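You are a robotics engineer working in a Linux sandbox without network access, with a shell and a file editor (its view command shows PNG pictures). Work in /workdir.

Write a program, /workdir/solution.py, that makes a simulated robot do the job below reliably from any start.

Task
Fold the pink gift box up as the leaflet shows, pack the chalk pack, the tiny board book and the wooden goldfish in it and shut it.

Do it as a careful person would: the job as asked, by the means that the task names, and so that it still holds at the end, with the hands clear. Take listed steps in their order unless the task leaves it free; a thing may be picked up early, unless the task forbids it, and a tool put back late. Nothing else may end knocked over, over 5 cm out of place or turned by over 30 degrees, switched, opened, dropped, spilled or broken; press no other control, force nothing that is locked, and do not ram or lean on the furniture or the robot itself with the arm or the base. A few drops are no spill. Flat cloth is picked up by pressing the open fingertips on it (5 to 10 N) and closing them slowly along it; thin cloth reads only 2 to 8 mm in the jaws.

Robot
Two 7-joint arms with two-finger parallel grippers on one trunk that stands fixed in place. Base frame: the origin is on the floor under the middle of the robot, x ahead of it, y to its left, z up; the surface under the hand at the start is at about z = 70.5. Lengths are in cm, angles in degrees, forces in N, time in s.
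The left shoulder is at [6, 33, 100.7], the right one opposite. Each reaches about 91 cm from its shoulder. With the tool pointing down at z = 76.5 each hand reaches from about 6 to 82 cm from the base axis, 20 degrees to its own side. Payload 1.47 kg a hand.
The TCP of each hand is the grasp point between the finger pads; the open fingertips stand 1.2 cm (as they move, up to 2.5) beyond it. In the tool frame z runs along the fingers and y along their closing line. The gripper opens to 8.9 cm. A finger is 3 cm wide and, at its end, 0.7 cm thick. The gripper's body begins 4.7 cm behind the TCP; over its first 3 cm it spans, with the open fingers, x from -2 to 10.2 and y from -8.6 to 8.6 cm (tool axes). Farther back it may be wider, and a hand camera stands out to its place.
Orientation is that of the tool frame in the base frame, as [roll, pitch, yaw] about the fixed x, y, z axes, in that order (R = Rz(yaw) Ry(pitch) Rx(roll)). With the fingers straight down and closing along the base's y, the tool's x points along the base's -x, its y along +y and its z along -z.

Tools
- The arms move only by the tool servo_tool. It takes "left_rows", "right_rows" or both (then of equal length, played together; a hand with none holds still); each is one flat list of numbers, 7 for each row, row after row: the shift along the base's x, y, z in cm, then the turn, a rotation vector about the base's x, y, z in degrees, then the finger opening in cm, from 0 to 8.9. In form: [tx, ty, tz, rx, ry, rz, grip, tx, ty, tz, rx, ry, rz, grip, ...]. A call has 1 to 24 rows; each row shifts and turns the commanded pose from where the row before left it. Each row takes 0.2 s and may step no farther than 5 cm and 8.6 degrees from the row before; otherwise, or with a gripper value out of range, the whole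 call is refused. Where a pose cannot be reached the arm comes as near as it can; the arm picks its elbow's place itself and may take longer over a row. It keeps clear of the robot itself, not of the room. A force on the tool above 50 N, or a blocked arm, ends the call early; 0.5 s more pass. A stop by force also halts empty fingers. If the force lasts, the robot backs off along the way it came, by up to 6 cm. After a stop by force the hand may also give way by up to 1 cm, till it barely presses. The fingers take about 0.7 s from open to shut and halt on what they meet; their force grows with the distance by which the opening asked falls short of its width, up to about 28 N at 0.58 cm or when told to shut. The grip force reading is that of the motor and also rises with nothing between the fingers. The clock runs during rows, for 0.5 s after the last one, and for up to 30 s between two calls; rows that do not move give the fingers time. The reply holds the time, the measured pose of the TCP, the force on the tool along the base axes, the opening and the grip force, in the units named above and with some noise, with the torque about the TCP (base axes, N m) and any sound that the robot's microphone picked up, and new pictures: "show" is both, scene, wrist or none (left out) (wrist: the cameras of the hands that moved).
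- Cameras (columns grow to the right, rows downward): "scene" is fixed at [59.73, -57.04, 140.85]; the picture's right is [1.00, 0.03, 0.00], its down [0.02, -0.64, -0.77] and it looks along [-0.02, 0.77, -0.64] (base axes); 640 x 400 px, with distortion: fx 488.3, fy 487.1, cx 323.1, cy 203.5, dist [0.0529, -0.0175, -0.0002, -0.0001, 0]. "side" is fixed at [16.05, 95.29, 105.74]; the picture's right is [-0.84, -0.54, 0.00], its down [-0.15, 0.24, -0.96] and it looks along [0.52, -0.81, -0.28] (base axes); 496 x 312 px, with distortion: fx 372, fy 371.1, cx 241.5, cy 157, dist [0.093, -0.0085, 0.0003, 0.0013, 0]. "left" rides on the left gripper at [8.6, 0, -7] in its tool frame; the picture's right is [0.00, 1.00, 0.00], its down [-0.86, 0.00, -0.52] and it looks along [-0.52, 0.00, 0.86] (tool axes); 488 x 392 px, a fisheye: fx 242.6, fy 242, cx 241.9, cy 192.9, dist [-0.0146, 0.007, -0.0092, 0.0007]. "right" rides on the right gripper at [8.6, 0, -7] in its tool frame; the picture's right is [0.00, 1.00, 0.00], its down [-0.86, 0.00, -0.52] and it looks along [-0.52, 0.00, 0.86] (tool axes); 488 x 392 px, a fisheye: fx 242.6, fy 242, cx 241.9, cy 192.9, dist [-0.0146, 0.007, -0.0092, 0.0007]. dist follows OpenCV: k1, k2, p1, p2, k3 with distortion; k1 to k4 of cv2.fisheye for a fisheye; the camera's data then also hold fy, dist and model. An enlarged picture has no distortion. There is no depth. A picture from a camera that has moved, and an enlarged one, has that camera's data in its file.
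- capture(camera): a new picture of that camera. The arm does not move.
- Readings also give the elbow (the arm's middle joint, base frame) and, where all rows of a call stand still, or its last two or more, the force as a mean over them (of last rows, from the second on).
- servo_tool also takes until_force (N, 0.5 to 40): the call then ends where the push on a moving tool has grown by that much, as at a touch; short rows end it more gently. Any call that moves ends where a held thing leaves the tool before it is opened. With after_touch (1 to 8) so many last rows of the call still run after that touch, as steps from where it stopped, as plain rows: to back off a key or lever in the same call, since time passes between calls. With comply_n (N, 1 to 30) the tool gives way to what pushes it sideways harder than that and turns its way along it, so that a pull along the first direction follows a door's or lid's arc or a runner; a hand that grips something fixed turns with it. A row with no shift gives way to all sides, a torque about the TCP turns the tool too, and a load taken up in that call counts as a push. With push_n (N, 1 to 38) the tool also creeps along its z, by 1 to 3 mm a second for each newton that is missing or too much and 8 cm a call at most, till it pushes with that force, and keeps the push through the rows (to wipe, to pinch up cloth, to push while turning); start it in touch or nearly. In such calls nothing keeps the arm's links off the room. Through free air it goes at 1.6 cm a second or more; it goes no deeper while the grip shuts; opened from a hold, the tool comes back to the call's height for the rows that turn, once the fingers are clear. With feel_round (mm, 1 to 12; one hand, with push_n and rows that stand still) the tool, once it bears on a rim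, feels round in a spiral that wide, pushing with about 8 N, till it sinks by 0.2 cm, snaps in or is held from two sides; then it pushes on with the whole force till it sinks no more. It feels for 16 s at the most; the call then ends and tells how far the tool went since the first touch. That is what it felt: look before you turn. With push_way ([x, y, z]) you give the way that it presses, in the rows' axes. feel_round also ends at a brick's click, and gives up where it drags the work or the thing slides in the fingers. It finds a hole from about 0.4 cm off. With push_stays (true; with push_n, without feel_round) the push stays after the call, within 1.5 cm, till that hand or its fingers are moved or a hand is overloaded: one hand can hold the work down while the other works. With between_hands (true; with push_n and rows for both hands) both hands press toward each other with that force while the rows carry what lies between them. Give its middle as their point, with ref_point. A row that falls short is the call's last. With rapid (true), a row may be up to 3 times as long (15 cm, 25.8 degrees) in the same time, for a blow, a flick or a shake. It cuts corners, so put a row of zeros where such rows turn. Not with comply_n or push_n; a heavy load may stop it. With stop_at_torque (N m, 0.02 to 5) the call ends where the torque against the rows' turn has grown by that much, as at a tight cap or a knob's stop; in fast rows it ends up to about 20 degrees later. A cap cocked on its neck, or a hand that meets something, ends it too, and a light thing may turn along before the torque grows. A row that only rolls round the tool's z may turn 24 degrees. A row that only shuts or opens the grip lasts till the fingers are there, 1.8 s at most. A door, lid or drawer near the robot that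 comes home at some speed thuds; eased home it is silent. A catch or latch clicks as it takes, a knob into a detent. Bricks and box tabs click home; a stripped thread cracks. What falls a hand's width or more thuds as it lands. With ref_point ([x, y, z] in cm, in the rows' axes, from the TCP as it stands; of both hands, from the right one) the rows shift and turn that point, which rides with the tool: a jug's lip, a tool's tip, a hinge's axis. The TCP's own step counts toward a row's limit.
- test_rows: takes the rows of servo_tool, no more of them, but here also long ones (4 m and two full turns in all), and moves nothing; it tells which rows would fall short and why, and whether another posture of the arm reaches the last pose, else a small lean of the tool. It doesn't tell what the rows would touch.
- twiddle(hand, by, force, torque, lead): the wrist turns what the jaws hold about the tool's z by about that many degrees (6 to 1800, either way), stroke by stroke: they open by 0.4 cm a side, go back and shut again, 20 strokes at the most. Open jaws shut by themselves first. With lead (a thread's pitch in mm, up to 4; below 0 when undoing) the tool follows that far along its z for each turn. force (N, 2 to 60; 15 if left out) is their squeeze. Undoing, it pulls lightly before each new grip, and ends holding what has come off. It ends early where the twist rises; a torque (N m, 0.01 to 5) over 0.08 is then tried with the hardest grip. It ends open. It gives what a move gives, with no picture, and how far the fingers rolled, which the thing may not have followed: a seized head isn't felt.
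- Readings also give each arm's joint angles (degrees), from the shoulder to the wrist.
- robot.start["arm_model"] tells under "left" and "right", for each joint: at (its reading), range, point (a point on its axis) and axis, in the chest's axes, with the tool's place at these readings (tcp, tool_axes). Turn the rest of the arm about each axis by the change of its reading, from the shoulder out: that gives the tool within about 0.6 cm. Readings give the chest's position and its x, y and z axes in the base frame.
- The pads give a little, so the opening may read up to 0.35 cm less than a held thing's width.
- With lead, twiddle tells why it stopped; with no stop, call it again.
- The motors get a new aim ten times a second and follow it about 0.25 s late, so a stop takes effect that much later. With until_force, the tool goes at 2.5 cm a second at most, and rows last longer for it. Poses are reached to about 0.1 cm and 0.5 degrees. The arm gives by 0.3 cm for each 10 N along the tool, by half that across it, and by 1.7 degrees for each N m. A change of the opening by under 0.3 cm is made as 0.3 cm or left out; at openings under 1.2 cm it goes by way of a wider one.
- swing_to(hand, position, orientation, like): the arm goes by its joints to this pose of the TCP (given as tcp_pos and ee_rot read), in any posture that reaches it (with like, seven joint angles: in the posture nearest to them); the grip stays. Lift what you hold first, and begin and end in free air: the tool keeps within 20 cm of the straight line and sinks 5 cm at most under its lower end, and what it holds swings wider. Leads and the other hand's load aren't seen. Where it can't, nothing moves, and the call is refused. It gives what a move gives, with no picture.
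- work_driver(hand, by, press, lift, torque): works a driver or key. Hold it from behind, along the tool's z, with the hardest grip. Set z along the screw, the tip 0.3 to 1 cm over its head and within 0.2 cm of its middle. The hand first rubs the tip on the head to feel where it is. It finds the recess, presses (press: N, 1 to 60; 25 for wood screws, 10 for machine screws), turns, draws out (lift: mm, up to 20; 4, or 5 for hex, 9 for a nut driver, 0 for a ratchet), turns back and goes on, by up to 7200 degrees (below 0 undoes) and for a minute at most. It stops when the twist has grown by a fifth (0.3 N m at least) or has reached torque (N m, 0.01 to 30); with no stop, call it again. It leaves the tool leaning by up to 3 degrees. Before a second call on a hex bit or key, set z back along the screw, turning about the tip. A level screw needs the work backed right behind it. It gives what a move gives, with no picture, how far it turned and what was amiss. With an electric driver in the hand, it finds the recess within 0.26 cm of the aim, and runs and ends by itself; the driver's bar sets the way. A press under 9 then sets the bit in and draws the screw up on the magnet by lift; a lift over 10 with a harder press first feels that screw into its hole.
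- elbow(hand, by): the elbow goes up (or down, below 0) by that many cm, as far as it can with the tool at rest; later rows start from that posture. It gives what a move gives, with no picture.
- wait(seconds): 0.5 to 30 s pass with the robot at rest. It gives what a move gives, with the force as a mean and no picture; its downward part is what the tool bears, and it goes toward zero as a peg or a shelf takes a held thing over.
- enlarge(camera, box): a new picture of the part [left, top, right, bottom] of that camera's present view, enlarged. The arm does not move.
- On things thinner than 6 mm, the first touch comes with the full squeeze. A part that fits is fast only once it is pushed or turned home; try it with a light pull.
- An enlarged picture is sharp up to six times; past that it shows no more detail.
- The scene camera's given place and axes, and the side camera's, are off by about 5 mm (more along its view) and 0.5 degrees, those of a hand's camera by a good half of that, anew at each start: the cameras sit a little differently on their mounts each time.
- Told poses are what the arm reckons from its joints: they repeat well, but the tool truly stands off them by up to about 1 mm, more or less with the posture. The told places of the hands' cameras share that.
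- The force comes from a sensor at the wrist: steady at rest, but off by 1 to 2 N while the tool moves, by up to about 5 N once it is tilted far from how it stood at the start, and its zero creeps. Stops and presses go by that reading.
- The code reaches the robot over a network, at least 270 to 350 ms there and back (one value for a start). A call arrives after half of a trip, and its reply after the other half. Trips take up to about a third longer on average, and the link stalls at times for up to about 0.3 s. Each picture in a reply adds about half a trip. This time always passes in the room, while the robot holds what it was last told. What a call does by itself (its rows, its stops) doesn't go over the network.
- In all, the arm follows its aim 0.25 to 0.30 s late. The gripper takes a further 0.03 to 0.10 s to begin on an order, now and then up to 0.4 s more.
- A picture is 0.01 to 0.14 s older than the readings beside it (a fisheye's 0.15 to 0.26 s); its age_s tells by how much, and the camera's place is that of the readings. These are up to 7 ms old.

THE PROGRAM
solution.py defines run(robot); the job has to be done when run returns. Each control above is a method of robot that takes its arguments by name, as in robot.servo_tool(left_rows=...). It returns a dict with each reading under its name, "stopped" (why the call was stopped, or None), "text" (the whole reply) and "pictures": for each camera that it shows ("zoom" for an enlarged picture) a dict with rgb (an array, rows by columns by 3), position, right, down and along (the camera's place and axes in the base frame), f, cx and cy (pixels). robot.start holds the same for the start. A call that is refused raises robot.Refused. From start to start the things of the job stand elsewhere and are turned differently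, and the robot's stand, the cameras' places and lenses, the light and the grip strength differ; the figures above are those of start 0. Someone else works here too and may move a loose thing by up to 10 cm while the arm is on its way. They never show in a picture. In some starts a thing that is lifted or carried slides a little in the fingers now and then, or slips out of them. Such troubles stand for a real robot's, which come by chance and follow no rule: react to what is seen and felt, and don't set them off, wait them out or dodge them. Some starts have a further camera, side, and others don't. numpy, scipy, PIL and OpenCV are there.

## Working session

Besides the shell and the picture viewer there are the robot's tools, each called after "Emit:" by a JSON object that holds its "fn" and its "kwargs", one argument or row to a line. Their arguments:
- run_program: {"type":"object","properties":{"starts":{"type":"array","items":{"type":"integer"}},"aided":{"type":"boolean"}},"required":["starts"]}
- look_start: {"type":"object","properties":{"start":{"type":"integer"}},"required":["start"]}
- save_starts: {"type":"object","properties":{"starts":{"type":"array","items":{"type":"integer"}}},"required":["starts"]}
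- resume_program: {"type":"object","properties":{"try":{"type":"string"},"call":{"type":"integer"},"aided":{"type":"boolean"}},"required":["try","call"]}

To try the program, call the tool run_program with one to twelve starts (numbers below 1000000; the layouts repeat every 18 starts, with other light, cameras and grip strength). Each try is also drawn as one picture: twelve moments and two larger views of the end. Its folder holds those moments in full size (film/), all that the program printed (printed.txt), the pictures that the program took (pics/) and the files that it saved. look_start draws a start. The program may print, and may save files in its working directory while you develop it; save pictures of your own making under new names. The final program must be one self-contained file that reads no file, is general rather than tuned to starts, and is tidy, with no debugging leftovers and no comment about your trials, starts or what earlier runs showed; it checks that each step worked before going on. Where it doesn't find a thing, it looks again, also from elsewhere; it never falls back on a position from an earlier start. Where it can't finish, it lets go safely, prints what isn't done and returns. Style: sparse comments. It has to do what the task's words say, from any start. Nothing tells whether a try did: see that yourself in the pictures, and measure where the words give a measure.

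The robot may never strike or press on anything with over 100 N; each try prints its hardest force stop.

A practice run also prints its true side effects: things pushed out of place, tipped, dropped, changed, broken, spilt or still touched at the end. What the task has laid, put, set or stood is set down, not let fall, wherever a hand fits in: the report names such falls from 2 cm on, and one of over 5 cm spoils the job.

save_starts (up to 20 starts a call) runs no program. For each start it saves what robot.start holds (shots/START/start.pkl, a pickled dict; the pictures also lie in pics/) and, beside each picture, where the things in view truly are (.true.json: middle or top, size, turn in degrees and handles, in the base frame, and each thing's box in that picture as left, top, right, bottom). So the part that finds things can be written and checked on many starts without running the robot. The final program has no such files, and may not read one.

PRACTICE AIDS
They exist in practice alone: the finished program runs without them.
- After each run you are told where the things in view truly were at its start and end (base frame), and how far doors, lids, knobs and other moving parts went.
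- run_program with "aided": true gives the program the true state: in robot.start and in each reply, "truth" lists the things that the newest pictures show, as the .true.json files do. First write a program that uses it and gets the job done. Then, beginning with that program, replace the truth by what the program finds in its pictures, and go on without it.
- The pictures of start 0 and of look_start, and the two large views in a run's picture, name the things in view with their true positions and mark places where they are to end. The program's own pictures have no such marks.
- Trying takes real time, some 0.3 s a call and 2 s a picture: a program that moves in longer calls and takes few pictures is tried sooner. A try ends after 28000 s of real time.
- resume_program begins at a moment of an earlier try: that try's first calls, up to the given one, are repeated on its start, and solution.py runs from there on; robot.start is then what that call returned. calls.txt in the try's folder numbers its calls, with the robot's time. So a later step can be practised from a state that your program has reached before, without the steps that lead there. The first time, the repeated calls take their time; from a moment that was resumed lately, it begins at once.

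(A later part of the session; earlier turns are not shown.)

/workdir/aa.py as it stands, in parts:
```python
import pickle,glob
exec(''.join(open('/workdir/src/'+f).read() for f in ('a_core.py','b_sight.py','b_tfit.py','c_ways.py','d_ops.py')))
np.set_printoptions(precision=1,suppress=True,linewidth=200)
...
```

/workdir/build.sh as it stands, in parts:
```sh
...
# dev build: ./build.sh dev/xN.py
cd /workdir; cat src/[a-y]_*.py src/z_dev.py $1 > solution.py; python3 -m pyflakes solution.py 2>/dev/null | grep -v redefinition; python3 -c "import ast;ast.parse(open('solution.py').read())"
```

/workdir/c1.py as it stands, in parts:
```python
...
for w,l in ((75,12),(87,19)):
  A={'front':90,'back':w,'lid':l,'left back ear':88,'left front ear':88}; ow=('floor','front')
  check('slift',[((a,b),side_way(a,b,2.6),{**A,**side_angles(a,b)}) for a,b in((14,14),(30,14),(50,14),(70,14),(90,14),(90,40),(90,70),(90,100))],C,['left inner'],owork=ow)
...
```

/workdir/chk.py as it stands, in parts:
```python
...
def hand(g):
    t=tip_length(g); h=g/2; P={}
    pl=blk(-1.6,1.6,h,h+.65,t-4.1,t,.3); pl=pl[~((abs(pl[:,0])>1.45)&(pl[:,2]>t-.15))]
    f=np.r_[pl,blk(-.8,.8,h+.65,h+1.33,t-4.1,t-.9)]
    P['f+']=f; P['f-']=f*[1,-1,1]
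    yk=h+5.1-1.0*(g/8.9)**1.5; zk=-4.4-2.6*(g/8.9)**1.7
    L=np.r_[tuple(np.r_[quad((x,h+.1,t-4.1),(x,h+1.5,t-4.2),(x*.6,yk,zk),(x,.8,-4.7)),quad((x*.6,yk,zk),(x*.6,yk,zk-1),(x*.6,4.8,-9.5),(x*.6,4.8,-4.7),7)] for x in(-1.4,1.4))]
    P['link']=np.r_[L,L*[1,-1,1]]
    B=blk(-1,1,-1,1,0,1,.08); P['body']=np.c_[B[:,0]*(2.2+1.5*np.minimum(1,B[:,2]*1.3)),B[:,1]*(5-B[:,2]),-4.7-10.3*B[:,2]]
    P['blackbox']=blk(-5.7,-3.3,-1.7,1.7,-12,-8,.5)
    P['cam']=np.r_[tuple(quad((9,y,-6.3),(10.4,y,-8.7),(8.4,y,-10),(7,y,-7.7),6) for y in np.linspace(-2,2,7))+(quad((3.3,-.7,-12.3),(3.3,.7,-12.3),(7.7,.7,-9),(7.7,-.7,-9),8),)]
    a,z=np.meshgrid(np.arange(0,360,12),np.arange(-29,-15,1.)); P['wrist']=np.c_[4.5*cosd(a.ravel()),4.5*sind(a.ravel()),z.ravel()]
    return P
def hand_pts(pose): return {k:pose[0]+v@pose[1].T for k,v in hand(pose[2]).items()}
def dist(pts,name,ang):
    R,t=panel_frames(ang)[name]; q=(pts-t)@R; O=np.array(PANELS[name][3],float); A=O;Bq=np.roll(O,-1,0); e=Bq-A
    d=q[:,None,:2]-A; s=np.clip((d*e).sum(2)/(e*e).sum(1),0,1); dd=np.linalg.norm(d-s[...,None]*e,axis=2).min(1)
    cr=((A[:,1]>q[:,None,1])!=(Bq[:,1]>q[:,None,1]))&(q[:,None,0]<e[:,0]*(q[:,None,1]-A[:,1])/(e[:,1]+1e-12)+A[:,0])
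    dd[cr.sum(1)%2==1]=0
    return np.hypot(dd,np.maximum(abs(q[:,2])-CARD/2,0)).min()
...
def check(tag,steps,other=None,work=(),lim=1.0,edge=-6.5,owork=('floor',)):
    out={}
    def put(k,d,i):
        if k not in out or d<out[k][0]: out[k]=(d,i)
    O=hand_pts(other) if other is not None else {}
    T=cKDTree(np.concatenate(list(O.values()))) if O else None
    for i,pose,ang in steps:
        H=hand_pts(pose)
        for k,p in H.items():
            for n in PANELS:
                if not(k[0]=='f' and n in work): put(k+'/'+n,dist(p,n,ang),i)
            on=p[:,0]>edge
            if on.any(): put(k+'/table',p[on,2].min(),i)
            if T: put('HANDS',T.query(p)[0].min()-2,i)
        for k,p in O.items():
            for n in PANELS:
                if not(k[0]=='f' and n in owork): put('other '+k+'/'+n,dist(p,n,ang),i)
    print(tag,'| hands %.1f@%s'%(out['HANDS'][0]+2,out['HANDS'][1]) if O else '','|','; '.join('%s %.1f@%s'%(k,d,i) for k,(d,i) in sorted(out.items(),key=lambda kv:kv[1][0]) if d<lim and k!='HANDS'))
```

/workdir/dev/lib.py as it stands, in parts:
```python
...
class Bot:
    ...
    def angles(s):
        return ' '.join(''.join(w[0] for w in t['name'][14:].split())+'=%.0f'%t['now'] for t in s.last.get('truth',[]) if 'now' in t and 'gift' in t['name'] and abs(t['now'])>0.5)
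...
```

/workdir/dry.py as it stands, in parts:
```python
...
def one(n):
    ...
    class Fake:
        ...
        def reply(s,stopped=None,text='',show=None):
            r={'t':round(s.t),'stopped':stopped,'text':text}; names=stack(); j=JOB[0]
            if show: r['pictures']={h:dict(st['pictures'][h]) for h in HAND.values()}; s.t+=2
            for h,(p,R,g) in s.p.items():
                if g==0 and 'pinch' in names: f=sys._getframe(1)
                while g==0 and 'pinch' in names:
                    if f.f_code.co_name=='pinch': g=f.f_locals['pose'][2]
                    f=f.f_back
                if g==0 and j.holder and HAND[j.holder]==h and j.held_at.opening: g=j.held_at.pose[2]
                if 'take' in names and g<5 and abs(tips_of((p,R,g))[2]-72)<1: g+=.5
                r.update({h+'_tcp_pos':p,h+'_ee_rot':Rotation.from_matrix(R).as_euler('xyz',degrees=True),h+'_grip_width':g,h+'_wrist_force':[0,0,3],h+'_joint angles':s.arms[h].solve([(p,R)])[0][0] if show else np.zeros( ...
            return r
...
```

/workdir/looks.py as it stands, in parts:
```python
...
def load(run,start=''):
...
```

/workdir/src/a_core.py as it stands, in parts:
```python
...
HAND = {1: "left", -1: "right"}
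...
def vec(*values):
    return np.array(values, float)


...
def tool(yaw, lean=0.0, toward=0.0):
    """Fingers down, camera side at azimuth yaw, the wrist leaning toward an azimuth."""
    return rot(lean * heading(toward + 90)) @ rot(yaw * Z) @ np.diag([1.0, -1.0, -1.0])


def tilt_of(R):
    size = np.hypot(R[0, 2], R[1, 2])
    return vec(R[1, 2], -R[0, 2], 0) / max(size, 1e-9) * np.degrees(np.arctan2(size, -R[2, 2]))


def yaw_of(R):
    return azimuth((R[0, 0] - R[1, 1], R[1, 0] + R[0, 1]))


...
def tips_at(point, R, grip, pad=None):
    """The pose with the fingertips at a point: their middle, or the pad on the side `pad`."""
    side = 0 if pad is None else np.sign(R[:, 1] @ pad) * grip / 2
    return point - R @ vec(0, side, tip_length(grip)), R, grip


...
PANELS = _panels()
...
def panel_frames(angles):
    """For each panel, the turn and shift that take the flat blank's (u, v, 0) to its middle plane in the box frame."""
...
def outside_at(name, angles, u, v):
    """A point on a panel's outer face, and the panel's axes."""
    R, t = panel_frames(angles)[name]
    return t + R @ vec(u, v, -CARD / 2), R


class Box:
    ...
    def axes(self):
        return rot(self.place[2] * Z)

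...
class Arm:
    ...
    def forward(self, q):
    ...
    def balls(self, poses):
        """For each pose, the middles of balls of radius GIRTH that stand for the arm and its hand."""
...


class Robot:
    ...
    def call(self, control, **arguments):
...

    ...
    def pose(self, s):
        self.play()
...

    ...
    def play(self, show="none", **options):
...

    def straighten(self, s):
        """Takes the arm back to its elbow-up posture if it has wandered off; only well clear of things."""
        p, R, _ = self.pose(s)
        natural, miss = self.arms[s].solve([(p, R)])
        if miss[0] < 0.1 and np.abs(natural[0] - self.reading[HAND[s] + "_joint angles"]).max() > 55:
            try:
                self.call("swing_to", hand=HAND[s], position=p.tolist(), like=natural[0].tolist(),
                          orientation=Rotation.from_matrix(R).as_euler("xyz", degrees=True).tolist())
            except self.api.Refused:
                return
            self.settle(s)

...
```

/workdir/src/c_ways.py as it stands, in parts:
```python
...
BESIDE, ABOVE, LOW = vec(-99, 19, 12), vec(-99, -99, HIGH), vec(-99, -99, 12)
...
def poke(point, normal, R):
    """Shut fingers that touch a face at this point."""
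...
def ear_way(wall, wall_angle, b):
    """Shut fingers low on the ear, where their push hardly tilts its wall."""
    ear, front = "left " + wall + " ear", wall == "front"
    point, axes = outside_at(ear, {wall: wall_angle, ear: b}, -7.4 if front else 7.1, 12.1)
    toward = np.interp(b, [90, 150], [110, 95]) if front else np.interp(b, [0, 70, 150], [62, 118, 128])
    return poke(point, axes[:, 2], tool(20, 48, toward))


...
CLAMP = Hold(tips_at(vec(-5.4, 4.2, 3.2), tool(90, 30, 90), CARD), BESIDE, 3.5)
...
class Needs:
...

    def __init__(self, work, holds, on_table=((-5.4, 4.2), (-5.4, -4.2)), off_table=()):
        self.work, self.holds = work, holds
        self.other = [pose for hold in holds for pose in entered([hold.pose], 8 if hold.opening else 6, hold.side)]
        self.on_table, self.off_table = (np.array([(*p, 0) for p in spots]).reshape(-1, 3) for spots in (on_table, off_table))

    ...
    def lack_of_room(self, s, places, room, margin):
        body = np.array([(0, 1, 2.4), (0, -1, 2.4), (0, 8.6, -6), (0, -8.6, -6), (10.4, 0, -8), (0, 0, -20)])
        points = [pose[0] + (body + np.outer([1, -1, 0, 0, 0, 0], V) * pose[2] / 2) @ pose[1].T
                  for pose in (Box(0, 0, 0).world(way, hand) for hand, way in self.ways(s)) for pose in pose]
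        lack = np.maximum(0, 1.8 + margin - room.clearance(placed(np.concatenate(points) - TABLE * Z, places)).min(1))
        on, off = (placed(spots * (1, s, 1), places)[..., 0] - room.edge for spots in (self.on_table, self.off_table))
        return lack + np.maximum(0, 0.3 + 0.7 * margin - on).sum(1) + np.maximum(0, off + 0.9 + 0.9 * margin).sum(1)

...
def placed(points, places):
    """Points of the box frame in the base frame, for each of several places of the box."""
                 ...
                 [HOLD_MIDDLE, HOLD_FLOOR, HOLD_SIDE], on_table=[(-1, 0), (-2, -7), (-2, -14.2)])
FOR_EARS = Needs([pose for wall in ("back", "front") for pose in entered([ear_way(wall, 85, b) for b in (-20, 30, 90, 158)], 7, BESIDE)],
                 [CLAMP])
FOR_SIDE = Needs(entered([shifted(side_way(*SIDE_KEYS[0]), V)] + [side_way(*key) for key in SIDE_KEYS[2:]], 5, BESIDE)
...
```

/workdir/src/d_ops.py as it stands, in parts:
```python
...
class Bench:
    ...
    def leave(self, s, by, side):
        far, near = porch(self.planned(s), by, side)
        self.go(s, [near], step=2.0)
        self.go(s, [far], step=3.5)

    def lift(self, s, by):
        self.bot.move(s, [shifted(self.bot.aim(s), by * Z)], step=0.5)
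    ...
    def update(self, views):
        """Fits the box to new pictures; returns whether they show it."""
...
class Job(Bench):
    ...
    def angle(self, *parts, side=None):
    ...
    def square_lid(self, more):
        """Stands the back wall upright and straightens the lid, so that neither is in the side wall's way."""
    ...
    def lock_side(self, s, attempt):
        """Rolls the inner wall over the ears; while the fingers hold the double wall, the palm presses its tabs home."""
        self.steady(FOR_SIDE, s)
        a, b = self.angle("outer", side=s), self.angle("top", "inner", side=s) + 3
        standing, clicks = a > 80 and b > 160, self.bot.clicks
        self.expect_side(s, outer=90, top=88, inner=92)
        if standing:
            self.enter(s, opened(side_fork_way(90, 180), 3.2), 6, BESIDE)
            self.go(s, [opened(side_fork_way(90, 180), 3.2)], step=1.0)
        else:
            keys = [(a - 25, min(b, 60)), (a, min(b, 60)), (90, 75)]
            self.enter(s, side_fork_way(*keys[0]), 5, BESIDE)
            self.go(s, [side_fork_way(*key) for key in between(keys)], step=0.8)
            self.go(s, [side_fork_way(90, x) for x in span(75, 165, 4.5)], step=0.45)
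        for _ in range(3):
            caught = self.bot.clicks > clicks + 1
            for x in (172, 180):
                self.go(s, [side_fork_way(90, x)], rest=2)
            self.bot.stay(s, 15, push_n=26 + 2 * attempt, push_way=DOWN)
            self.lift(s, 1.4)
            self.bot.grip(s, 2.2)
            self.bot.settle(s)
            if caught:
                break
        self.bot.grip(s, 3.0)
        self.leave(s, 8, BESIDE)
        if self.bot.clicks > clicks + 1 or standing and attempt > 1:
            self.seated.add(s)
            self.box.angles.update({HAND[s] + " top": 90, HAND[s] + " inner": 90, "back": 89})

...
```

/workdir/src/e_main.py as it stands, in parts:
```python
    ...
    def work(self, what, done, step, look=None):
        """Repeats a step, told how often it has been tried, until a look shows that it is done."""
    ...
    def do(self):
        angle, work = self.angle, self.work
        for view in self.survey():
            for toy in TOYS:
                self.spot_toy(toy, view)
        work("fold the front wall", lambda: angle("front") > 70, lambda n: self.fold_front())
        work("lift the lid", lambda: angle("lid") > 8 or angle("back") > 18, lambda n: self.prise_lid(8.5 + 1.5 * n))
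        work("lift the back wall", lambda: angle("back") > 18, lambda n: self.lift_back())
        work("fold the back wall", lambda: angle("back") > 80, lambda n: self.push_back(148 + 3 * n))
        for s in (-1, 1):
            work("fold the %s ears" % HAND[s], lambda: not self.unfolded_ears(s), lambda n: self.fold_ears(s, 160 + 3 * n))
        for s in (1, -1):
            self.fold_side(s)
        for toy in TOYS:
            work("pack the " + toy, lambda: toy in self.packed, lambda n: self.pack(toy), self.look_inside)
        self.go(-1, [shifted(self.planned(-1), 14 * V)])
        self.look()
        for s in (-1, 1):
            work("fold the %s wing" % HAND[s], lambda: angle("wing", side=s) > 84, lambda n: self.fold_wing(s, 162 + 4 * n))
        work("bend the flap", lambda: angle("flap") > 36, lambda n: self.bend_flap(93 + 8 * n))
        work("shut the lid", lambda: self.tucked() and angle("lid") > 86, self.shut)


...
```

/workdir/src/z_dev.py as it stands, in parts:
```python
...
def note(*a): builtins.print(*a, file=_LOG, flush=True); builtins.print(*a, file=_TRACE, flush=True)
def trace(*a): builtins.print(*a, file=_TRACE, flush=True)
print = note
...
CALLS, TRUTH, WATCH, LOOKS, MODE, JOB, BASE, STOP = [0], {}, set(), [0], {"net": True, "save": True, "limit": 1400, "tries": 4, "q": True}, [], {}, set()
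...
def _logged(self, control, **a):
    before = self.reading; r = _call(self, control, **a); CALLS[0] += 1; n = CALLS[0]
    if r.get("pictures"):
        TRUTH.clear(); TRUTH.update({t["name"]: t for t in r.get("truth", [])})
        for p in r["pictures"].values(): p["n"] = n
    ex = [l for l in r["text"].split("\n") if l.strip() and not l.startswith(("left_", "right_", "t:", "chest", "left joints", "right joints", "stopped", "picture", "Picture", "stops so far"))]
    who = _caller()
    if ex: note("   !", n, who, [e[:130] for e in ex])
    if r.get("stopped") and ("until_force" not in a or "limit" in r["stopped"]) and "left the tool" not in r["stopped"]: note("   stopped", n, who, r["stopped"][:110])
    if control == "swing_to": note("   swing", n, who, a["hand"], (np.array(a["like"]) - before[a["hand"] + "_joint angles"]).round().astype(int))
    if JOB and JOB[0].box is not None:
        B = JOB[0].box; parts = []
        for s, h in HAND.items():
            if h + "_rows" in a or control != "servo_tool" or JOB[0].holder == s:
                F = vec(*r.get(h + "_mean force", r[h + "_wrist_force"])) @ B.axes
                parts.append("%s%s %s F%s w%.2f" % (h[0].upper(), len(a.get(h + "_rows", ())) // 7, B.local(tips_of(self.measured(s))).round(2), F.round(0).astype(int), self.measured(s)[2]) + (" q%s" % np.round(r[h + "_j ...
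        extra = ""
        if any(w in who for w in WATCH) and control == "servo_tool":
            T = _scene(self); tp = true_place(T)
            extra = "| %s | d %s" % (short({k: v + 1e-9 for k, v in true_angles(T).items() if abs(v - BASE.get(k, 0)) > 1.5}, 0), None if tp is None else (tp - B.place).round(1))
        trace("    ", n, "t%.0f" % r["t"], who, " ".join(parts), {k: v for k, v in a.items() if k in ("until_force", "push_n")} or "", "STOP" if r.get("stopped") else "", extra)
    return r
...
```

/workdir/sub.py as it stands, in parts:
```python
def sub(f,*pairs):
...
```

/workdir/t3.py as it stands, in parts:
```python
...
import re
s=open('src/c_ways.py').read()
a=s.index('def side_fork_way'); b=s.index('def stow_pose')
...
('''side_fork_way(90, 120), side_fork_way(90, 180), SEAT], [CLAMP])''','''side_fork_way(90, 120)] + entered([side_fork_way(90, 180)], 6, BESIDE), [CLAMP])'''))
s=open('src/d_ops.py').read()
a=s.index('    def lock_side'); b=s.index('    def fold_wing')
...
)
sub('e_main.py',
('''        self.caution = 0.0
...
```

```bash
cd /workdir; ./lg | cut -c1-200; grep -E "^ +[0-9]+ t" $(ls -d runs/* | tail -1)/trace.txt | sed 's/R0 .*|\(.*\)|/|\1|/' | cut -c1-200
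```

```text
== runs/070_start16
# fold the left ears 0 n 101 t 331.8
 look 1 n 115 [ 44.   23.9 -12.6] d [ 0.2 -0.2 -0.4] front=90(90) err [ 0.01  0.   -0.35]  0.2s
 look 2 n 235 [ 44.1  23.9 -12.1] d [ 0.1 -0.   0.5] back=75(74) lbe=95(94) lfe=93(91) err [ 0.05 -0.13 -0.36]  4.6s
   swing 236 look:1049 left [ 137  -61 -144   -1   22    3  -20]
exit
END n 237 t 476.7
     102 t335 fold_ears/steady/clamp/pinch/enter:967 R11 [-5.38 -7.72  9.44] F[ 1  1 -1] w4.84 q[59,23,2,122,53,10,112]   | rbe=82 rfe=85 | d [-0. -0.  0.]
     105 t340 fold_ears/steady/clamp/pinch:1082 R5 [-5.38 -4.31  3.42] F[ 0  0 -1] w4.84 q[56,36,7,113,58,5,106] {'until_force': 8}  | rbe=82 rfe=85 | d [-0. -0.  0.]
     108 t345 fold_ears/steady/clamp/pinch:1087 R12 [-5.4  -4.19  3.29] F[ 0  1 -1] w0.28 q[56,36,7,113,58,5,106]   | front=90 rbe=82 rfe=85 | d [ 0.2 -0.2 -0.1]
     111 t348 fold_ears/steady/clamp/now_holding/look/views:980 L2 [-5.21  8.75 27.85] F[0 0 1] w8.88 q[-54,-34,33,138,37,77,72] | front=90 rbe=82 rfe=85 | d [ 0.2 -0.2 -0.1]
     116 t353 fold_ears/steady/press:1102 R7 [-5.52 -3.95  3.3 ] F[-1 -2  8] w0.28 q[55,36,8,112,58,4,105] {'push_n': 9}  |  | d [-0.  -0.   0.6]
     119 t358 fold_ears/enter:967 L18 [11.24 15.85  5.65] F[0 0 2] w0.00 q[-36,71,41,54,-8,101,3] |  | d [-0.   0.1  0.8]
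     122 t362 fold_ears:1311 L5 [ 8.84 11.31  1.04] F[-1  0  5] w0.00 q[-41,68,43,74,-9,87,4] |  | d [-0.   0.1  0.5]
     125 t364 fold_ears:1312 L2 [ 8.29 11.64  1.04] F[0 0 2] w0.00 q[-42,67,43,76,-9,86,4] |  | d [-0.   0.1  0.6]
     128 t367 fold_ears:1312 L3 [ 7.14 12.23  1.39] F[0 0 1] w0.00 q[-48,64,44,83,-8,81,1] | lbe=4 | d [-0.   0.1  0.6]
     131 t370 fold_ears:1312 L4 [ 5.89 12.49  1.75] F[1 0 0] w0.00 q[-60,61,49,99,-6,68,-6] | lbe=17 | d [-0.   0.2  0.8]
     134 t373 fold_ears:1312 L4 [ 4.77 12.31  2.14] F[1 1 1] w0.00 q[-72,57,54,113,-3,54,-14] | lbe=31 | d [-0.   0.2  0.8]
     137 t375 fold_ears:1312 L4 [ 3.58 11.72  2.54] F[2 2 1] w0.00 q[-83,55,59,128,-2,38,-21] | front=92 lbe=52 | d [-0.   0.2  1. ]
     140 t378 fold_ears:1312 L3 [ 2.8  10.73  2.73] F[ 2  4 -1] w0.00 q[-89,55,62,136,-2,28,-24] | front=93 lbe=74 lw=27 | d [-0.   0.2  0.8]
     143 t381 fold_ears:1312 L3 [2.46 9.23 2.81] F[1 4 0] w0.00 q[-90,55,63,141,-2,23,-25] | front=93 lbe=95 lw=59 | d [ 0.1 -0.   0.1]
     146 t383 fold_ears:1312 L2 [2.55 7.65 2.8 ] F[-1  4  0] w0.00 q[-90,55,63,144,-2,18,-25] | back=90 front=92 lbe=115 lw=89 | d [ 0.1 -0.  -0.2]
     149 t386 fold_ears:1312 L2 [2.87 6.79 2.66] F[-1  4  1] w0.00 q[-89,56,63,146,-2,14,-25] | back=90 lbe=140 lw=108 | d [ 0.2 -0.1 -0.6]
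     152 t388 fold_ears:1312 L2 [3.47 5.82 2.49] F[-1  2  1] w0.00 q[-87,56,63,147,-2,9,-25] | back=82 lbe=154 lw=115 | d [ 0.2 -0.1 -0.4]
     155 t392 fold_ears:1312 L9 [3.81 5.5  2.43] F[-1  2  2] w0.00 q[-86,56,62,147,-2,8,-24] | back=78 lbe=160 lw=117 | d [ 0.2 -0.1 -0.4]
     158 t395 fold_ears:1313 L2 [3.31 5.98 2.57] F[0 1 1] w0.00 q[-88,56,63,147,-3,10,-25] | back=75 lbe=145 lw=107 | d [ 0.2 -0.  -0.1]
     161 t397 fold_ears:1313 L2 [2.69 7.2  2.74] F[-1  1  1] w0.00 q[-89,55,63,144,-2,17,-25] | lbe=117 lw=70 | d [ 0.1 -0.  -0. ]
     164 t400 fold_ears:1313 L2 [2.35 9.35 2.84] F[0 0 1] w0.00 q[-90,55,63,140,-2,24,-25] | lbe=94 lw=68 | d [ 0.1 -0.   0.3]
     167 t403 fold_ears:1313 L4 [ 3.36 11.39  2.5 ] F[0 0 1] w0.00 q[-85,55,60,130,-2,35,-22] | lbe=94 lw=68 | d [ 0.1 -0.   0.4]
     170 t406 fold_ears/leave:971 L4 [ 0.96 16.82  7.94] F[0 0 1] w0.00 q[-95,50,66,127,-1,48,-23] | lbe=94 lw=68 | d [0.1 0.1 0.6]
     173 t408 fold_ears/leave:972 L2 [ 0.99 19.   12.05] F[0 0 1] w0.00 q[-98,48,70,124,2,54,-22] | lw=68 | d [0.1 0.1 0.3]
     176 t412 fold_ears/enter:967 L7 [-10.06  16.21   6.79] F[0 0 1] w0.00 q[-113,45,69,139,-3,53,-30] |  | d [0.1 0.1 0.3]
     179 t415 fold_ears:1311 L5 [-8.33 11.28  2.07] F[0 0 1] w0.00 q[-104,49,62,144,-5,40,-29] | lbe=94 | d [0.1 0.1 0.5]
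     182 t417 fold_ears:1312 L2 [-7.84 11.64  2.1 ] F[0 0 1] w0.00 q[-103,49,61,143,-4,40,-28] | lbe=94 | d [0.1 0.1 0.7]
     185 t420 fold_ears:1312 L2 [-6.6  12.24  2.15] F[-1  0  1] w0.00 q[-100,50,61,141,-4,41,-28] | lbe=94 lfe=7 | d [ 0.1 -0.   0.5]
     188 t422 fold_ears:1312 L2 [-5.22 12.36  2.07] F[-1  0  0] w0.00 q[-98,51,60,139,-4,40,-27] | lbe=94 lfe=23 | d [ 0.2 -0.  -0.2]
     191 t425 fold_ears:1312 L2 [-3.76 11.91  2.12] F[-1  0  1] w0.00 q[-95,52,60,138,-4,39,-25] | lbe=94 lfe=42 lw=68 | d [ 0.2 -0.  -0.2]
     194 t428 fold_ears:1312 L2 [-2.62 10.96  2.05] F[-1  1  1] w0.00 q[-93,52,60,137,-3,38,-24] | lbe=94 lfe=60 lw=68 | d [ 0.2 -0.  -0.2]
     197 t430 fold_ears:1312 L2 [-2.02  9.94  2.1 ] F[-1  2  1] w0.00 q[-91,52,60,138,-3,36,-23] | lbe=94 lfe=75 lw=68 | d [ 0.2 -0.  -0.2]
     200 t433 fold_ears:1312 L2 [-1.65  9.15  2.16] F[0 2 0] w0.00 q[-90,52,60,137,-2,37,-22] | lbe=94 lfe=97 lw=68 | d [ 0.2 -0.  -0.2]
     203 t435 fold_ears:1312 L2 [-1.59  8.28  2.07] F[0 2 2] w0.00 q[-87,52,60,136,-3,39,-19] | lbe=94 lfe=115 lw=68 | d [ 0.1 -0.   0.3]
     206 t438 fold_ears:1312 L2 [-1.73  7.22  2.11] F[0 1 1] w0.00 q[-84,52,59,134,-3,42,-16] | lbe=94 lfe=133 lw=68 | d [ 0.1 -0.   0.7]
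     209 t440 fold_ears:1312 L2 [-2.28  6.14  2.09] F[1 1 1] w0.00 q[-81,51,58,134,-3,44,-14] | lbe=94 lfe=151 lw=68 | d [0.1 0.1 0.7]
     212 t444 fold_ears:1312 L9 [-2.51  5.76  2.12] F[1 0 1] w0.00 q[-82,50,59,134,-3,44,-14] | lbe=94 lfe=157 lw=68 | d [0.1 0.1 0.8]
     215 t447 fold_ears:1313 L2 [-2.07  6.38  2.07] F[0 0 1] w0.00 q[-82,51,58,133,-2,44,-14] | lbe=94 lfe=146 lw=68 | d [0.1 0.1 0.8]
     218 t449 fold_ears:1313 L2 [-1.56  8.01  2.08] F[0 1 1] w0.00 q[-86,52,59,135,-3,40,-18] | lbe=94 lfe=119 lw=68 | d [0.1 0.1 0.8]
     221 t452 fold_ears:1313 L2 [-1.77  9.39  2.07] F[0 1 2] w0.00 q[-91,52,61,138,-3,35,-23] | lbe=94 lfe=92 lw=68 | d [0.1 0.1 0.8]
     224 t454 fold_ears:1313 L2 [-2.42 10.67  2.1 ] F[0 0 1] w0.00 q[-92,52,60,138,-3,37,-24] | lbe=94 lfe=91 lw=68 | d [0.1 0.1 0.8]
     227 t457 fold_ears/leave:971 L4 [-4.52 16.24  7.48] F[0 0 1] w0.00 q[-103,48,68,133,-2,51,-25] | lfe=91 lw=68 | d [0.1 0.1 0.8]
     230 t460 fold_ears/leave:972 L2 [-4.4  19.   11.98] F[ 0 -1  1] w0.00 q[-106,45,72,128,1,60,-24] | lfe=91 | d [0.1 0.1 0.8]
     233 t465 look/views:980 L17 [-5.13  8.9  27.73] F[0 0 0] w8.83 q[-149,35,144,140,-3,64,107] R0 [-5.47 -3.69  2.56] F[0 2 8] w0.32   
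     236 t475 look:1049 L0 [-5.2   8.92 27.66] F[0 0 0] w8.83 R0 [-5.63 -3.65  2.52] F[-1 -1 10] w0.32   
     237 t477 look:1049 L2 [-5.2   8.9  27.67] F[0 0 0] w8.83 q[-12,-27,0,140,19,66,88] R0 [-5.63 -3.64  2.51] F[-1  0  9] w0.28   
```

```bash
cd /workdir && cat > t72.py <<'E'
import glob,pickle,os
os.chdir('/tmp'); 
exec(''.join(open(f).read() for f in sorted(glob.glob('/workdir/src/[a-y]*.py')))); exec(open('/workdir/chk.py').read().split('\n',2)[2])
np.set_printoptions(precision=1,suppress=True,linewidth=200)
room,model=pickle.load(open('/workdir/runs/067_start16/room.pkl','rb')); A=Arm(model,'left'); B=Box(44,23.9,-12.6)
for q,tips,back,lw in (([-60,61,49,99,-6,68,-6],(5.89,12.49,1.75),74,0),([-72,57,54,113,-3,54,-14],(4.77,12.31,2.14),74,0),([-83,55,59,128,-2,38,-21],(3.58,11.72,2.54),76,0),([-89,55,62,136,-2,28,-24],(2.8,10.73,2.73),82,27),([-90,55,63,141,-2,23,-25],(2.46,9.23,2.81),88,59),([-90,55,63,144,-2,18,-25],(2.55,7.65,2.8),90,89),([-89,56,63,146,-2,14,-25],(2.87,6.79,2.66),90,108),([-87,56,63,147,-2,9,-25],(3.47,5.82,2.49),82,115),([-86,56,62,147,-2,8,-24],(3.81,5.5,2.43),78,117),([-88,56,63,147,-3,10,-25],(3.31,5.98,2.57),75,107)):
    p,R,J,_=A.forward(np.array([q],float)); R=B.axes.T@R[0]; pose=tips_at(vec(*tips),R,0.0)
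    ang={'back':back,'lid':23,'left wing':lw}; Q,t=panel_frames(ang)['left wing']
    W=t+np.c_[np.array(PANELS['left wing'][3])[2:6],np.zeros(4)]@Q.T
    H=hand_pts(pose)
    print(back,lw,'tilt',tilt_of(R),round(yaw_of(R)),((W-pose[0])@R).round(1).tolist(),' '.join('%s %.1f'%(k,dist(v,'left wing',ang)) for k,v in H.items() if k in('link','body','cam')))
E
python3 t72.py; ls runs/070_start16/pics | grep side.png | tr '\n' ' '
```

```text
74 0 tilt [-47.8   7.7   0. ] 19 [[-1.4, 5.4, 0.9], [-1.9, 5.4, -1.2], [-2.6, 5.8, -3.4], [-4.2, 7.9, -5.6]] link 2.1 body 1.6 cam 11.1
74 0 tilt [-47.6  -5.7   0. ] 20 [[0.6, 5.5, 1.3], [0.5, 5.7, -0.9], [0.3, 6.3, -3.1], [-0.7, 8.7, -5.5]] link 1.9 body 2.0 cam 9.2
76 0 tilt [-44.5 -17.1   0. ] 20 [[2.3, 5.1, 1.6], [2.6, 5.2, -0.5], [2.7, 5.8, -2.8], [2.3, 8.3, -5.2]] link 2.3 body 1.9 cam 7.5
82 27 tilt [-41.5 -24.1   0. ] 21 [[2.1, 4.1, 1.3], [1.8, 4.0, -0.9], [1.5, 4.4, -3.1], [1.1, 6.7, -5.7]] link 0.5 body 0.6 cam 7.4
88 59 tilt [-41.4 -25.1   0. ] 20 [[1.4, 3.0, 0.8], [0.2, 3.0, -1.1], [-0.8, 3.4, -3.1], [-1.5, 5.5, -5.8]] link 0.0 body 0.0 cam 8.8
90 89 tilt [-39.9 -26.8   0. ] 21 [[1.1, 2.4, 0.3], [-0.5, 2.7, -1.1], [-1.9, 3.3, -2.9], [-2.6, 5.4, -5.6]] link 0.1 body 0.0 cam 7.8
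90 108 tilt [-39.7 -28.1   0. ] 21 [[1.1, 2.4, -0.0], [-0.6, 3.0, -1.2], [-2.1, 4.0, -2.7], [-2.7, 6.1, -5.4]] link 0.3 body 0.3 cam 7.0
82 115 tilt [-37.6 -30.    0. ] 21 [[2.0, 2.1, -0.6], [0.5, 3.1, -1.8], [-0.7, 4.4, -3.3], [-0.7, 6.7, -6.0]] link 0.0 body 0.3 cam 5.5
78 117 tilt [-37.1 -29.8   0. ] 22 [[2.2, 2.1, -0.8], [0.8, 3.2, -2.0], [-0.3, 4.6, -3.6], [-0.2, 6.9, -6.2]] link 0.0 body 0.3 cam 5.1
75 107 tilt [-37.8 -29.7   0. ] 20 [[2.8, 2.2, -0.3], [1.5, 3.2, -1.7], [0.5, 4.5, -3.4], [0.9, 6.9, -5.9]] link 0.2 body 0.5 cam 5.6
136_side.png 139_side.png 142_side.png 145_side.png 147_side.png 150_side.png 153_side.png 156_side.png 159_side.png 162_side.png 165_side.png 168_side.png 171_side.png 174_side.png 177_side.png 180_side.png 183_side.png 186_side.png 189_side.png 192_side.png 195_side.png 198_side.png 201_side.png 204_side.png 207_side.png 210_side.png 213_side.png 216_side.png 219_side.png 222_side.png 225_side.png 228_side.png 231_side.png 234_side.png 237_side.png 240_side.png 243_side.png 246_side.png 249_side.png 252_side.png 255_side.png 258_side.png 261_side.png 264_side.png 267_side.png 
```

```bash
cd /workdir && cat > t73.py <<'E'
import glob,pickle,os
os.chdir('/tmp'); 
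exec(''.join(open(f).read() for f in sorted(glob.glob('/workdir/src/[a-y]*.py')))); exec(open('/workdir/chk.py').read().split('\n',2)[2])
def way(wall_angle,b,L,T,vv=12.1):
    ear="left back ear"
    point, axes = outside_at(ear, {"back": wall_angle, ear: b}, np.interp(b,[0,50],[7.6,7.1]), vv)
    return poke(point, axes[:, 2], tool(20, np.interp(b,[0,45],[48,L]), np.interp(b, [0, 70, 150], T)))
for L,T in ((48,[62,118,128]),(56,[62,118,128]),(60,[62,118,128]),(58,[62,122,125]),(58,[62,115,120]),(62,[62,115,120])):
  for assumed in (74,84):
    out={}
    def put(k,d,b):
        if k not in out or d<out[k][0]: out[k]=(d,b)
    for b in range(-20,166,10):
        H=hand_pts(way(assumed,b,L,T))
        for back in ((assumed,assumed+8,assumed+16) if 45<b<145 else (assumed,assumed+4)):
            ang={'back':back,'lid':24,'front':90,'left back ear':b}
            for k in('link','body','cam','wrist','blackbox'):
                put(k+'/wing',min(dist(H[k],n,ang) for n in('left wing','lid')),(b,back))
        ang['back']=assumed
        for k,v in H.items():
            put(k+'/table',v[:,2].min(),b); put(k+'/fe',min(dist(v,n,ang) for n in('left front ear','front')),b)
            if k[0]!='f': put(k+'/ear',dist(v,'left back ear',ang),b)
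    print(L,T,assumed,'; '.join('%s %.1f@%s'%(k,d,i) for k,(d,i) in sorted(out.items(),key=lambda kv:kv[1][0]) if d<2))
E
python3 t73.py
```

```text
48 [62, 118, 128] 74 body/wing 0.0@(80, 90); f-/table 0.4@-20; cam/wing 0.4@(160, 74); link/wing 0.5@(70, 90); f+/table 0.7@-20; cam/table 1.3@-20; body/fe 1.5@150; blackbox/fe 1.5@160; link/ear 1.8@-20
48 [62, 118, 128] 84 link/wing 0.0@(80, 100); body/wing 0.0@(70, 100); body/fe 0.9@150; cam/wing 0.9@(160, 84); f-/table 1.0@-20; f+/table 1.3@-20; blackbox/fe 1.4@160; cam/table 1.9@-20
56 [62, 118, 128] 74 blackbox/fe 0.3@160; f-/table 0.4@-20; f+/table 0.7@-20; body/fe 0.8@150; body/wing 0.9@(90, 90); cam/table 1.3@-20; cam/wing 1.4@(160, 74); link/wing 1.5@(70, 90); link/ear 1.8@-20; link/table 1.8@50; body/table 1.8@40
56 [62, 118, 128] 84 body/wing 0.0@(90, 100); link/wing 0.3@(80, 100); blackbox/fe 0.3@160; body/fe 0.4@150; f-/table 1.0@-20; f+/table 1.3@-20; cam/wing 1.5@(160, 84); body/table 1.6@160; link/table 1.6@50; cam/table 1.9@-20
60 [62, 118, 128] 74 blackbox/fe 0.0@160; f-/table 0.4@-20; body/fe 0.6@150; f+/table 0.7@-20; body/table 1.2@160; link/table 1.2@50; cam/table 1.3@-20; body/wing 1.3@(140, 90); link/ear 1.8@-20; cam/wing 1.9@(160, 74)
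60 [62, 118, 128] 84 blackbox/fe 0.0@160; body/wing 0.0@(140, 100); body/fe 0.1@160; link/wing 0.9@(80, 100); body/table 0.9@160; link/table 1.0@50; f-/table 1.0@-20; f+/table 1.3@-20; cam/table 1.9@-20; cam/wing 2.0@(160, 84)
58 [62, 122, 125] 74 blackbox/fe 0.3@160; f-/table 0.4@-20; f+/table 0.7@-20; body/wing 0.9@(140, 90); body/fe 1.1@150; cam/table 1.3@-20; link/table 1.5@50; body/table 1.6@160; link/ear 1.8@-20; cam/wing 1.8@(160, 74)
58 [62, 122, 125] 84 body/wing 0.0@(110, 100); blackbox/fe 0.3@160; body/fe 0.6@150; link/wing 0.7@(140, 100); f-/table 1.0@-20; link/table 1.3@50; body/table 1.3@160; f+/table 1.3@-20; cam/table 1.9@-20; cam/wing 1.9@(160, 84)
58 [62, 115, 120] 74 body/wing 0.4@(140, 90); f-/table 0.4@-20; blackbox/fe 0.7@160; f+/table 0.7@-20; cam/table 1.3@-20; link/wing 1.5@(140, 90); link/table 1.5@50; body/table 1.5@40; body/fe 1.6@150; link/ear 1.8@-20
58 [62, 115, 120] 84 body/wing 0.0@(100, 100); link/wing 0.2@(140, 100); blackbox/fe 0.6@160; f-/table 1.0@-20; body/fe 1.2@150; link/table 1.3@50; body/table 1.3@50; f+/table 1.3@-20; cam/table 1.9@-20
62 [62, 115, 120] 74 blackbox/fe 0.1@160; f-/table 0.4@-20; body/wing 0.7@(140, 90); f+/table 0.7@-20; link/table 0.9@50; body/table 0.9@50; cam/table 1.3@-20; body/fe 1.5@150; link/wing 1.8@(140, 90); link/ear 1.8@-20
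62 [62, 115, 120] 84 body/wing 0.0@(110, 100); blackbox/fe 0.2@160; link/wing 0.5@(140, 100); link/table 0.7@50; body/table 0.7@50; f-/table 1.0@-20; body/fe 1.0@150; f+/table 1.3@-20; cam/table 1.9@10
```

```bash
cd /workdir && sed -i 's/for L,T in .*/for L,T in ((48,[62,118,128]),(52,[62,118,128]),(54,[62,116,126])):/; s/'"'lid':24"'/'"'lid':LID"'/; s/for assumed in (74,84):/for assumed,LID in ((74,3),(84,3),(74,-3),(84,9)):/; s/(assumed,assumed+8,assumed+16)/(assumed-6,assumed,assumed+8,92)/; s/print(L,T,assumed,/print(L,T,assumed,LID,/' t73.py && python3 t73.py
```

```text
48 [62, 118, 128] 74 3 f-/table 0.4@-20; cam/wing 0.5@(160, 78); f+/table 0.7@-20; body/wing 1.2@(10, 74); link/wing 1.2@(60, 92); cam/table 1.3@-20; body/fe 1.5@150; blackbox/fe 1.5@160; link/ear 1.8@-20
48 [62, 118, 128] 84 3 cam/wing 0.5@(160, 88); body/fe 0.9@150; f-/table 1.0@-20; f+/table 1.3@-20; blackbox/fe 1.4@160; body/wing 1.5@(20, 84); link/wing 1.5@(40, 88); cam/table 1.9@-20
48 [62, 118, 128] 74 -3 f-/table 0.4@-20; cam/wing 0.5@(160, 78); f+/table 0.7@-20; body/wing 1.0@(10, 74); cam/table 1.3@-20; link/wing 1.3@(20, 74); body/fe 1.5@150; blackbox/fe 1.5@160; link/ear 1.8@-20
48 [62, 118, 128] 84 9 cam/wing 0.5@(160, 88); body/fe 0.9@150; f-/table 1.0@-20; link/wing 1.2@(60, 92); body/wing 1.2@(70, 92); f+/table 1.3@-20; blackbox/fe 1.4@160; cam/table 1.9@-20
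52 [62, 118, 128] 74 3 f-/table 0.4@-20; f+/table 0.7@-20; blackbox/fe 0.9@160; cam/wing 0.9@(160, 78); body/fe 1.1@150; cam/table 1.3@-20; body/wing 1.4@(10, 74); link/wing 1.6@(20, 74); link/ear 1.8@-20
52 [62, 118, 128] 84 3 body/fe 0.7@160; blackbox/fe 0.8@160; f-/table 1.0@-20; cam/wing 1.0@(160, 88); f+/table 1.3@-20; body/wing 1.7@(20, 84); link/wing 1.9@(30, 84); cam/table 1.9@-20
52 [62, 118, 128] 74 -3 f-/table 0.4@-20; f+/table 0.7@-20; blackbox/fe 0.9@160; cam/wing 1.0@(160, 78); body/fe 1.1@150; body/wing 1.1@(10, 74); cam/table 1.3@-20; link/wing 1.6@(20, 74); link/ear 1.8@-20
52 [62, 118, 128] 84 9 body/fe 0.7@160; blackbox/fe 0.8@160; f-/table 1.0@-20; cam/wing 1.0@(160, 84); f+/table 1.3@-20; link/wing 1.7@(60, 92); body/wing 1.8@(70, 92); cam/table 1.9@-20
54 [62, 116, 126] 74 3 f-/table 0.4@-20; blackbox/fe 0.7@160; f+/table 0.7@-20; body/fe 1.1@150; cam/wing 1.3@(160, 78); cam/table 1.3@-20; body/wing 1.4@(10, 74); link/wing 1.8@(20, 74); link/ear 1.8@-20
54 [62, 116, 126] 84 3 body/fe 0.7@150; blackbox/fe 0.7@160; f-/table 1.0@-20; f+/table 1.3@-20; cam/wing 1.4@(160, 84); link/table 1.9@50; body/wing 1.9@(20, 84); body/table 1.9@160; cam/table 1.9@-20
54 [62, 116, 126] 74 -3 f-/table 0.4@-20; blackbox/fe 0.7@160; f+/table 0.7@-20; body/fe 1.1@150; body/wing 1.2@(10, 74); cam/wing 1.3@(160, 78); cam/table 1.3@-20; link/wing 1.7@(20, 74); link/ear 1.8@-20
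54 [62, 116, 126] 84 9 body/fe 0.7@150; blackbox/fe 0.7@160; f-/table 1.0@-20; f+/table 1.3@-20; cam/wing 1.4@(160, 84); link/table 1.9@50; body/table 1.9@160; cam/table 1.9@-20; body/wing 1.9@(80, 92); link/wing 2.0@(60, 92)
```

```bash
cd /workdir && python3 - <<'E'
from sub import sub
sub('c_ways.py',
('''-7.4 if front else 7.1, 12.1)
    toward = np.interp(b, [90, 150], [110, 95]) if front else np.interp(b, [0, 70, 150], [62, 118, 128])
    return poke(point, axes[:, 2], tool(20, 48, toward))''',
'''-7.4 if front else np.interp(b, [0, 50], [7.6, 7.1]), 12.1)
    toward = np.interp(b, [90, 150], [110, 95]) if front else np.interp(b, [0, 70, 150], [62, 116, 126])
    return poke(point, axes[:, 2], tool(20, 48 if front else np.interp(b, [0, 45], [48, 54]), toward))'''),
('''on_table=((-5.4, 4.2), (-5.4, -4.2)), off_table=()):
        self.work, self.holds = work, holds''','''on_table=((-5.4, 4.2), (-5.4, -4.2)), off_table=(), least_x=0.0):
        self.work, self.holds, self.least_x = work, holds, least_x'''),
('''        on, off = (placed(spots''','''        lack += np.maximum(0, self.least_x + margin - places[:, 0]) / 3
        on, off = (placed(spots'''),
('''for b in (-20, 30, 90, 158)], 7, BESIDE)],
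                 [CLAMP])''','''for b in (-20, 30, 90, 158)], 7, BESIDE)],
                 [CLAMP], least_x=47.0)'''))
sub('a_core.py',('''    def straighten(self, s):''','''    def raise_elbow(self, s):
        sag = self.arms[s].balls([self.pose(s)])[0, 1, 2] - self.reading[HAND[s] + "_elbow"][2]
        if sag > 3:
            self.call("elbow", hand=HAND[s], by=float(sag))

    def straighten(self, s):'''))
sub('d_ops.py',('''        self.go(s, [far], step=3.5)
''','''        self.go(s, [far], step=3.5)
        self.bot.raise_elbow(s)
'''))
sub('e_main.py',('''        for s in (-1, 1):
            work("fold the %s ears"''','''        for s in (-1, 1):
            work("straighten the lid", lambda: angle("lid") < 10, lambda n: self.square_lid(4 * n))
            work("fold the %s ears"'''))
sub('z_dev.py',('''    if control == "swing_to"''','''    if control == "elbow": trace("   elbow", n, who, a["hand"], round(a["by"]), np.round(before[a["hand"] + "_joint angles"]).astype(int), np.round(r[a["hand"] + "_joint angles"]).astype(int), "%.1fs" % (r["t"] - before["t"])); ex = []
    if control == "swing_to"'''),
('''    if ex: note("   !"''','''    if ex and control != "elbow": note("   !"'''))
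s=open('dry.py').read()
s=s.replace("h+'_wrist_force':[0,0,3],","h+'_wrist_force':[0,0,3],h+'_elbow':[0,0,200],").replace("self.box.angles.update({HAND[s] + \" top\"","self.box.angles.update({HAND[s] + \" top\"")
open('dry.py','w').write(s)
E
cat > dev/w2.py <<'E'
WATCH.update(["lock_side","tuck","press_lid"])
_go=Bench.go
def go(self, s, way, **o):
    n=5
    if sys._getframe(1).f_code.co_name=="tuck" and len(way) > n:
        for i in range(0,len(way),n):
            _go(self, s, way[i:i+n], **(o if i+n>=len(way) else {k:v for k,v in o.items() if k!="rest"})); self.bot.play()
        return
    return _go(self, s, way, **o)
Bench.go=go
E
./build.sh dev/w2.py; (python3 dry.py 0 5 1 -c & python3 dry.py 7 16 2 -c & wait) 2>&1 | cut -c1-900
```

```text
== 7 [ 60.  22. -38.] edge 40.5
plan FOR_FRONT -1 [48. 20.  0.] lack [0.] [0.] 0.5s
  plan FOR_SIDE 1 [51. 20.  0.] lack [0.] [0.] 0.5s
  plan FOR_SIDE -1 [51. 24.  0.] lack [0.] [0.] 0.5s
  plan FOR_PACKING -1 [49. 22.  6.] lack [0.] [0.] 0.4s
  plan FOR_SHUTTING 1 [ 49.  22. -12.] lack [0.] [0.] 0.4s
END n 260 t 971
fold_wing/enter/glide/glide r room -0.5; fold_wing r room -0.5
== 16 [46. 30. 10.] edge 35
plan FOR_FRONT -1 [41.5 20.  12. ] lack [0.] [0.] 0.6s
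  plan FOR_EARS -1 [48.5 20.   6. ] lack [0.] [0.] 0.5s
  plan FOR_SIDE 1 [ 49.5  20.  -12. ] lack [0.] [0.] 0.8s
  plan FOR_SIDE -1 [ 47.5  20.  -12. ] lack [0.] [0.] 0.5s
  plan FOR_WING 1 [47.5 20.   0. ] lack [0.] [0.] 0.5s
  plan FOR_SHUTTING 1 [43.5 20.   0. ] lack [0.] [0.] 0.5s
END n 258 t 969
fold_ears/enter/glide/glide r room -0.5; fold_ears/enter r room -0.5; shut/tuck/back_up/enter/glide/glide r room -0.2; shut/tuck/back_up/enter r room -0.2
== 2 [50. 26.  5.] edge 35
plan FOR_FRONT -1 [41.5 20.  12. ] lack [0.] [0.] 0.5s
  plan FOR_BACK 1 [41.5 24.  12. ] lack [0.] [0.] 0.7s
  plan FOR_EARS -1 [48.5 24.   0. ] lack [0.] [0.] 0.5s
  plan FOR_SIDE 1 [ 49.5  24.  -12. ] lack [0.] [0.] 0.7s
  plan FOR_SIDE -1 [ 49.5  24.  -24. ] lack [0.] [0.] 0.5s
  plan FOR_PACKING -1 [48.5 22.   0. ] lack [0.] [0.] 0.5s
  plan FOR_SHUTTING 1 [43.5 20.   0. ] lack [0.] [0.] 0.5s
END n 267 t 996

== 0 [57. 29. 20.] edge 40.5
plan FOR_FRONT -1 [44. 30. 30.] lack [0.] [0.] 0.6s
  plan FOR_BACK 1 [44. 36.  6.] lack [0.] [0.] 0.6s
  plan FOR_SQUARING 1 [48. 36.  6.] lack [0.] [0.] 0.4s
  plan FOR_EARS -1 [48. 36. -6.] lack [0.] [0.] 0.5s
  plan FOR_EARS 1 [48. 34. 12.] lack [0.] [0.] 0.7s
  plan FOR_SIDE 1 [51. 34.  6.] lack [0.] [0.] 0.5s
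  plan FOR_SIDE -1 [ 49.  34. -12.] lack [0.] [0.] 0.5s
  plan FOR_PACKING -1 [48. 22.  0.] lack [0.] [0.] 0.9s
  plan FOR_SHUTTING -1 [49. 22. 12.] lack [0.] [0.] 1.3s
END n 272 t 1020

== 5 [63. 33.  9.] edge 50
plan FOR_FRONT 1 [54.5 32.  -6. ] lack [0.] [0.] 1.1s
  plan FOR_BACK 1 [51.5 26.  12. ] lack [0.] [0.] 7.2s
  plan FOR_SQUARING 1 [56.5 34.   0. ] lack [0.] [0.] 0.4s
  plan FOR_EARS -1 [ 57.5  34.  -18. ] lack [0.8] [0.] 1.6s
  plan FOR_EARS 1 [55.5 32.  24. ] lack [1.4] [0.] 3.4s
  plan FOR_SIDE 1 [57.5 34.   6. ] lack [0.] [0.] 0.5s
  plan FOR_PACKING -1 [57.5 20.  24. ] lack [0.] [0.] 2.2s
  plan FOR_WING -1 [57.5 22.  -6. ] lack [0.] [0.] 0.6s
  plan FOR_WING 1 [56.5 20.  12. ] lack [0.] [0.] 2.7s
  plan FOR_SHUTTING 1 [ 57.5  30.  -36. ] lack [1.7] [0.] 5.3s
END n 278 t 1049
fold_ears r room 0.3
== 1 [55. 16. 45.] edge 40.5
plan FOR_FRONT -1 [48. 16.  6.] lack [0.] [0.] 0.6s
  plan FOR_BACK 1 [48. 22.  6.] lack [0.] [0.] 0.7s
  plan FOR_SIDE 1 [53. 24.  6.] lack [0.] [0.] 0.5s
  plan FOR_SIDE -1 [53. 26.  6.] lack [0.] [0.] 0.5s
  plan FOR_PACKING -1 [49. 22.  6.] lack [0.] [0.] 0.4s
  plan FOR_SHUTTING 1 [ 49.  22. -12.] lack [0.] [0.] 0.6s
END n 265 t 990
```

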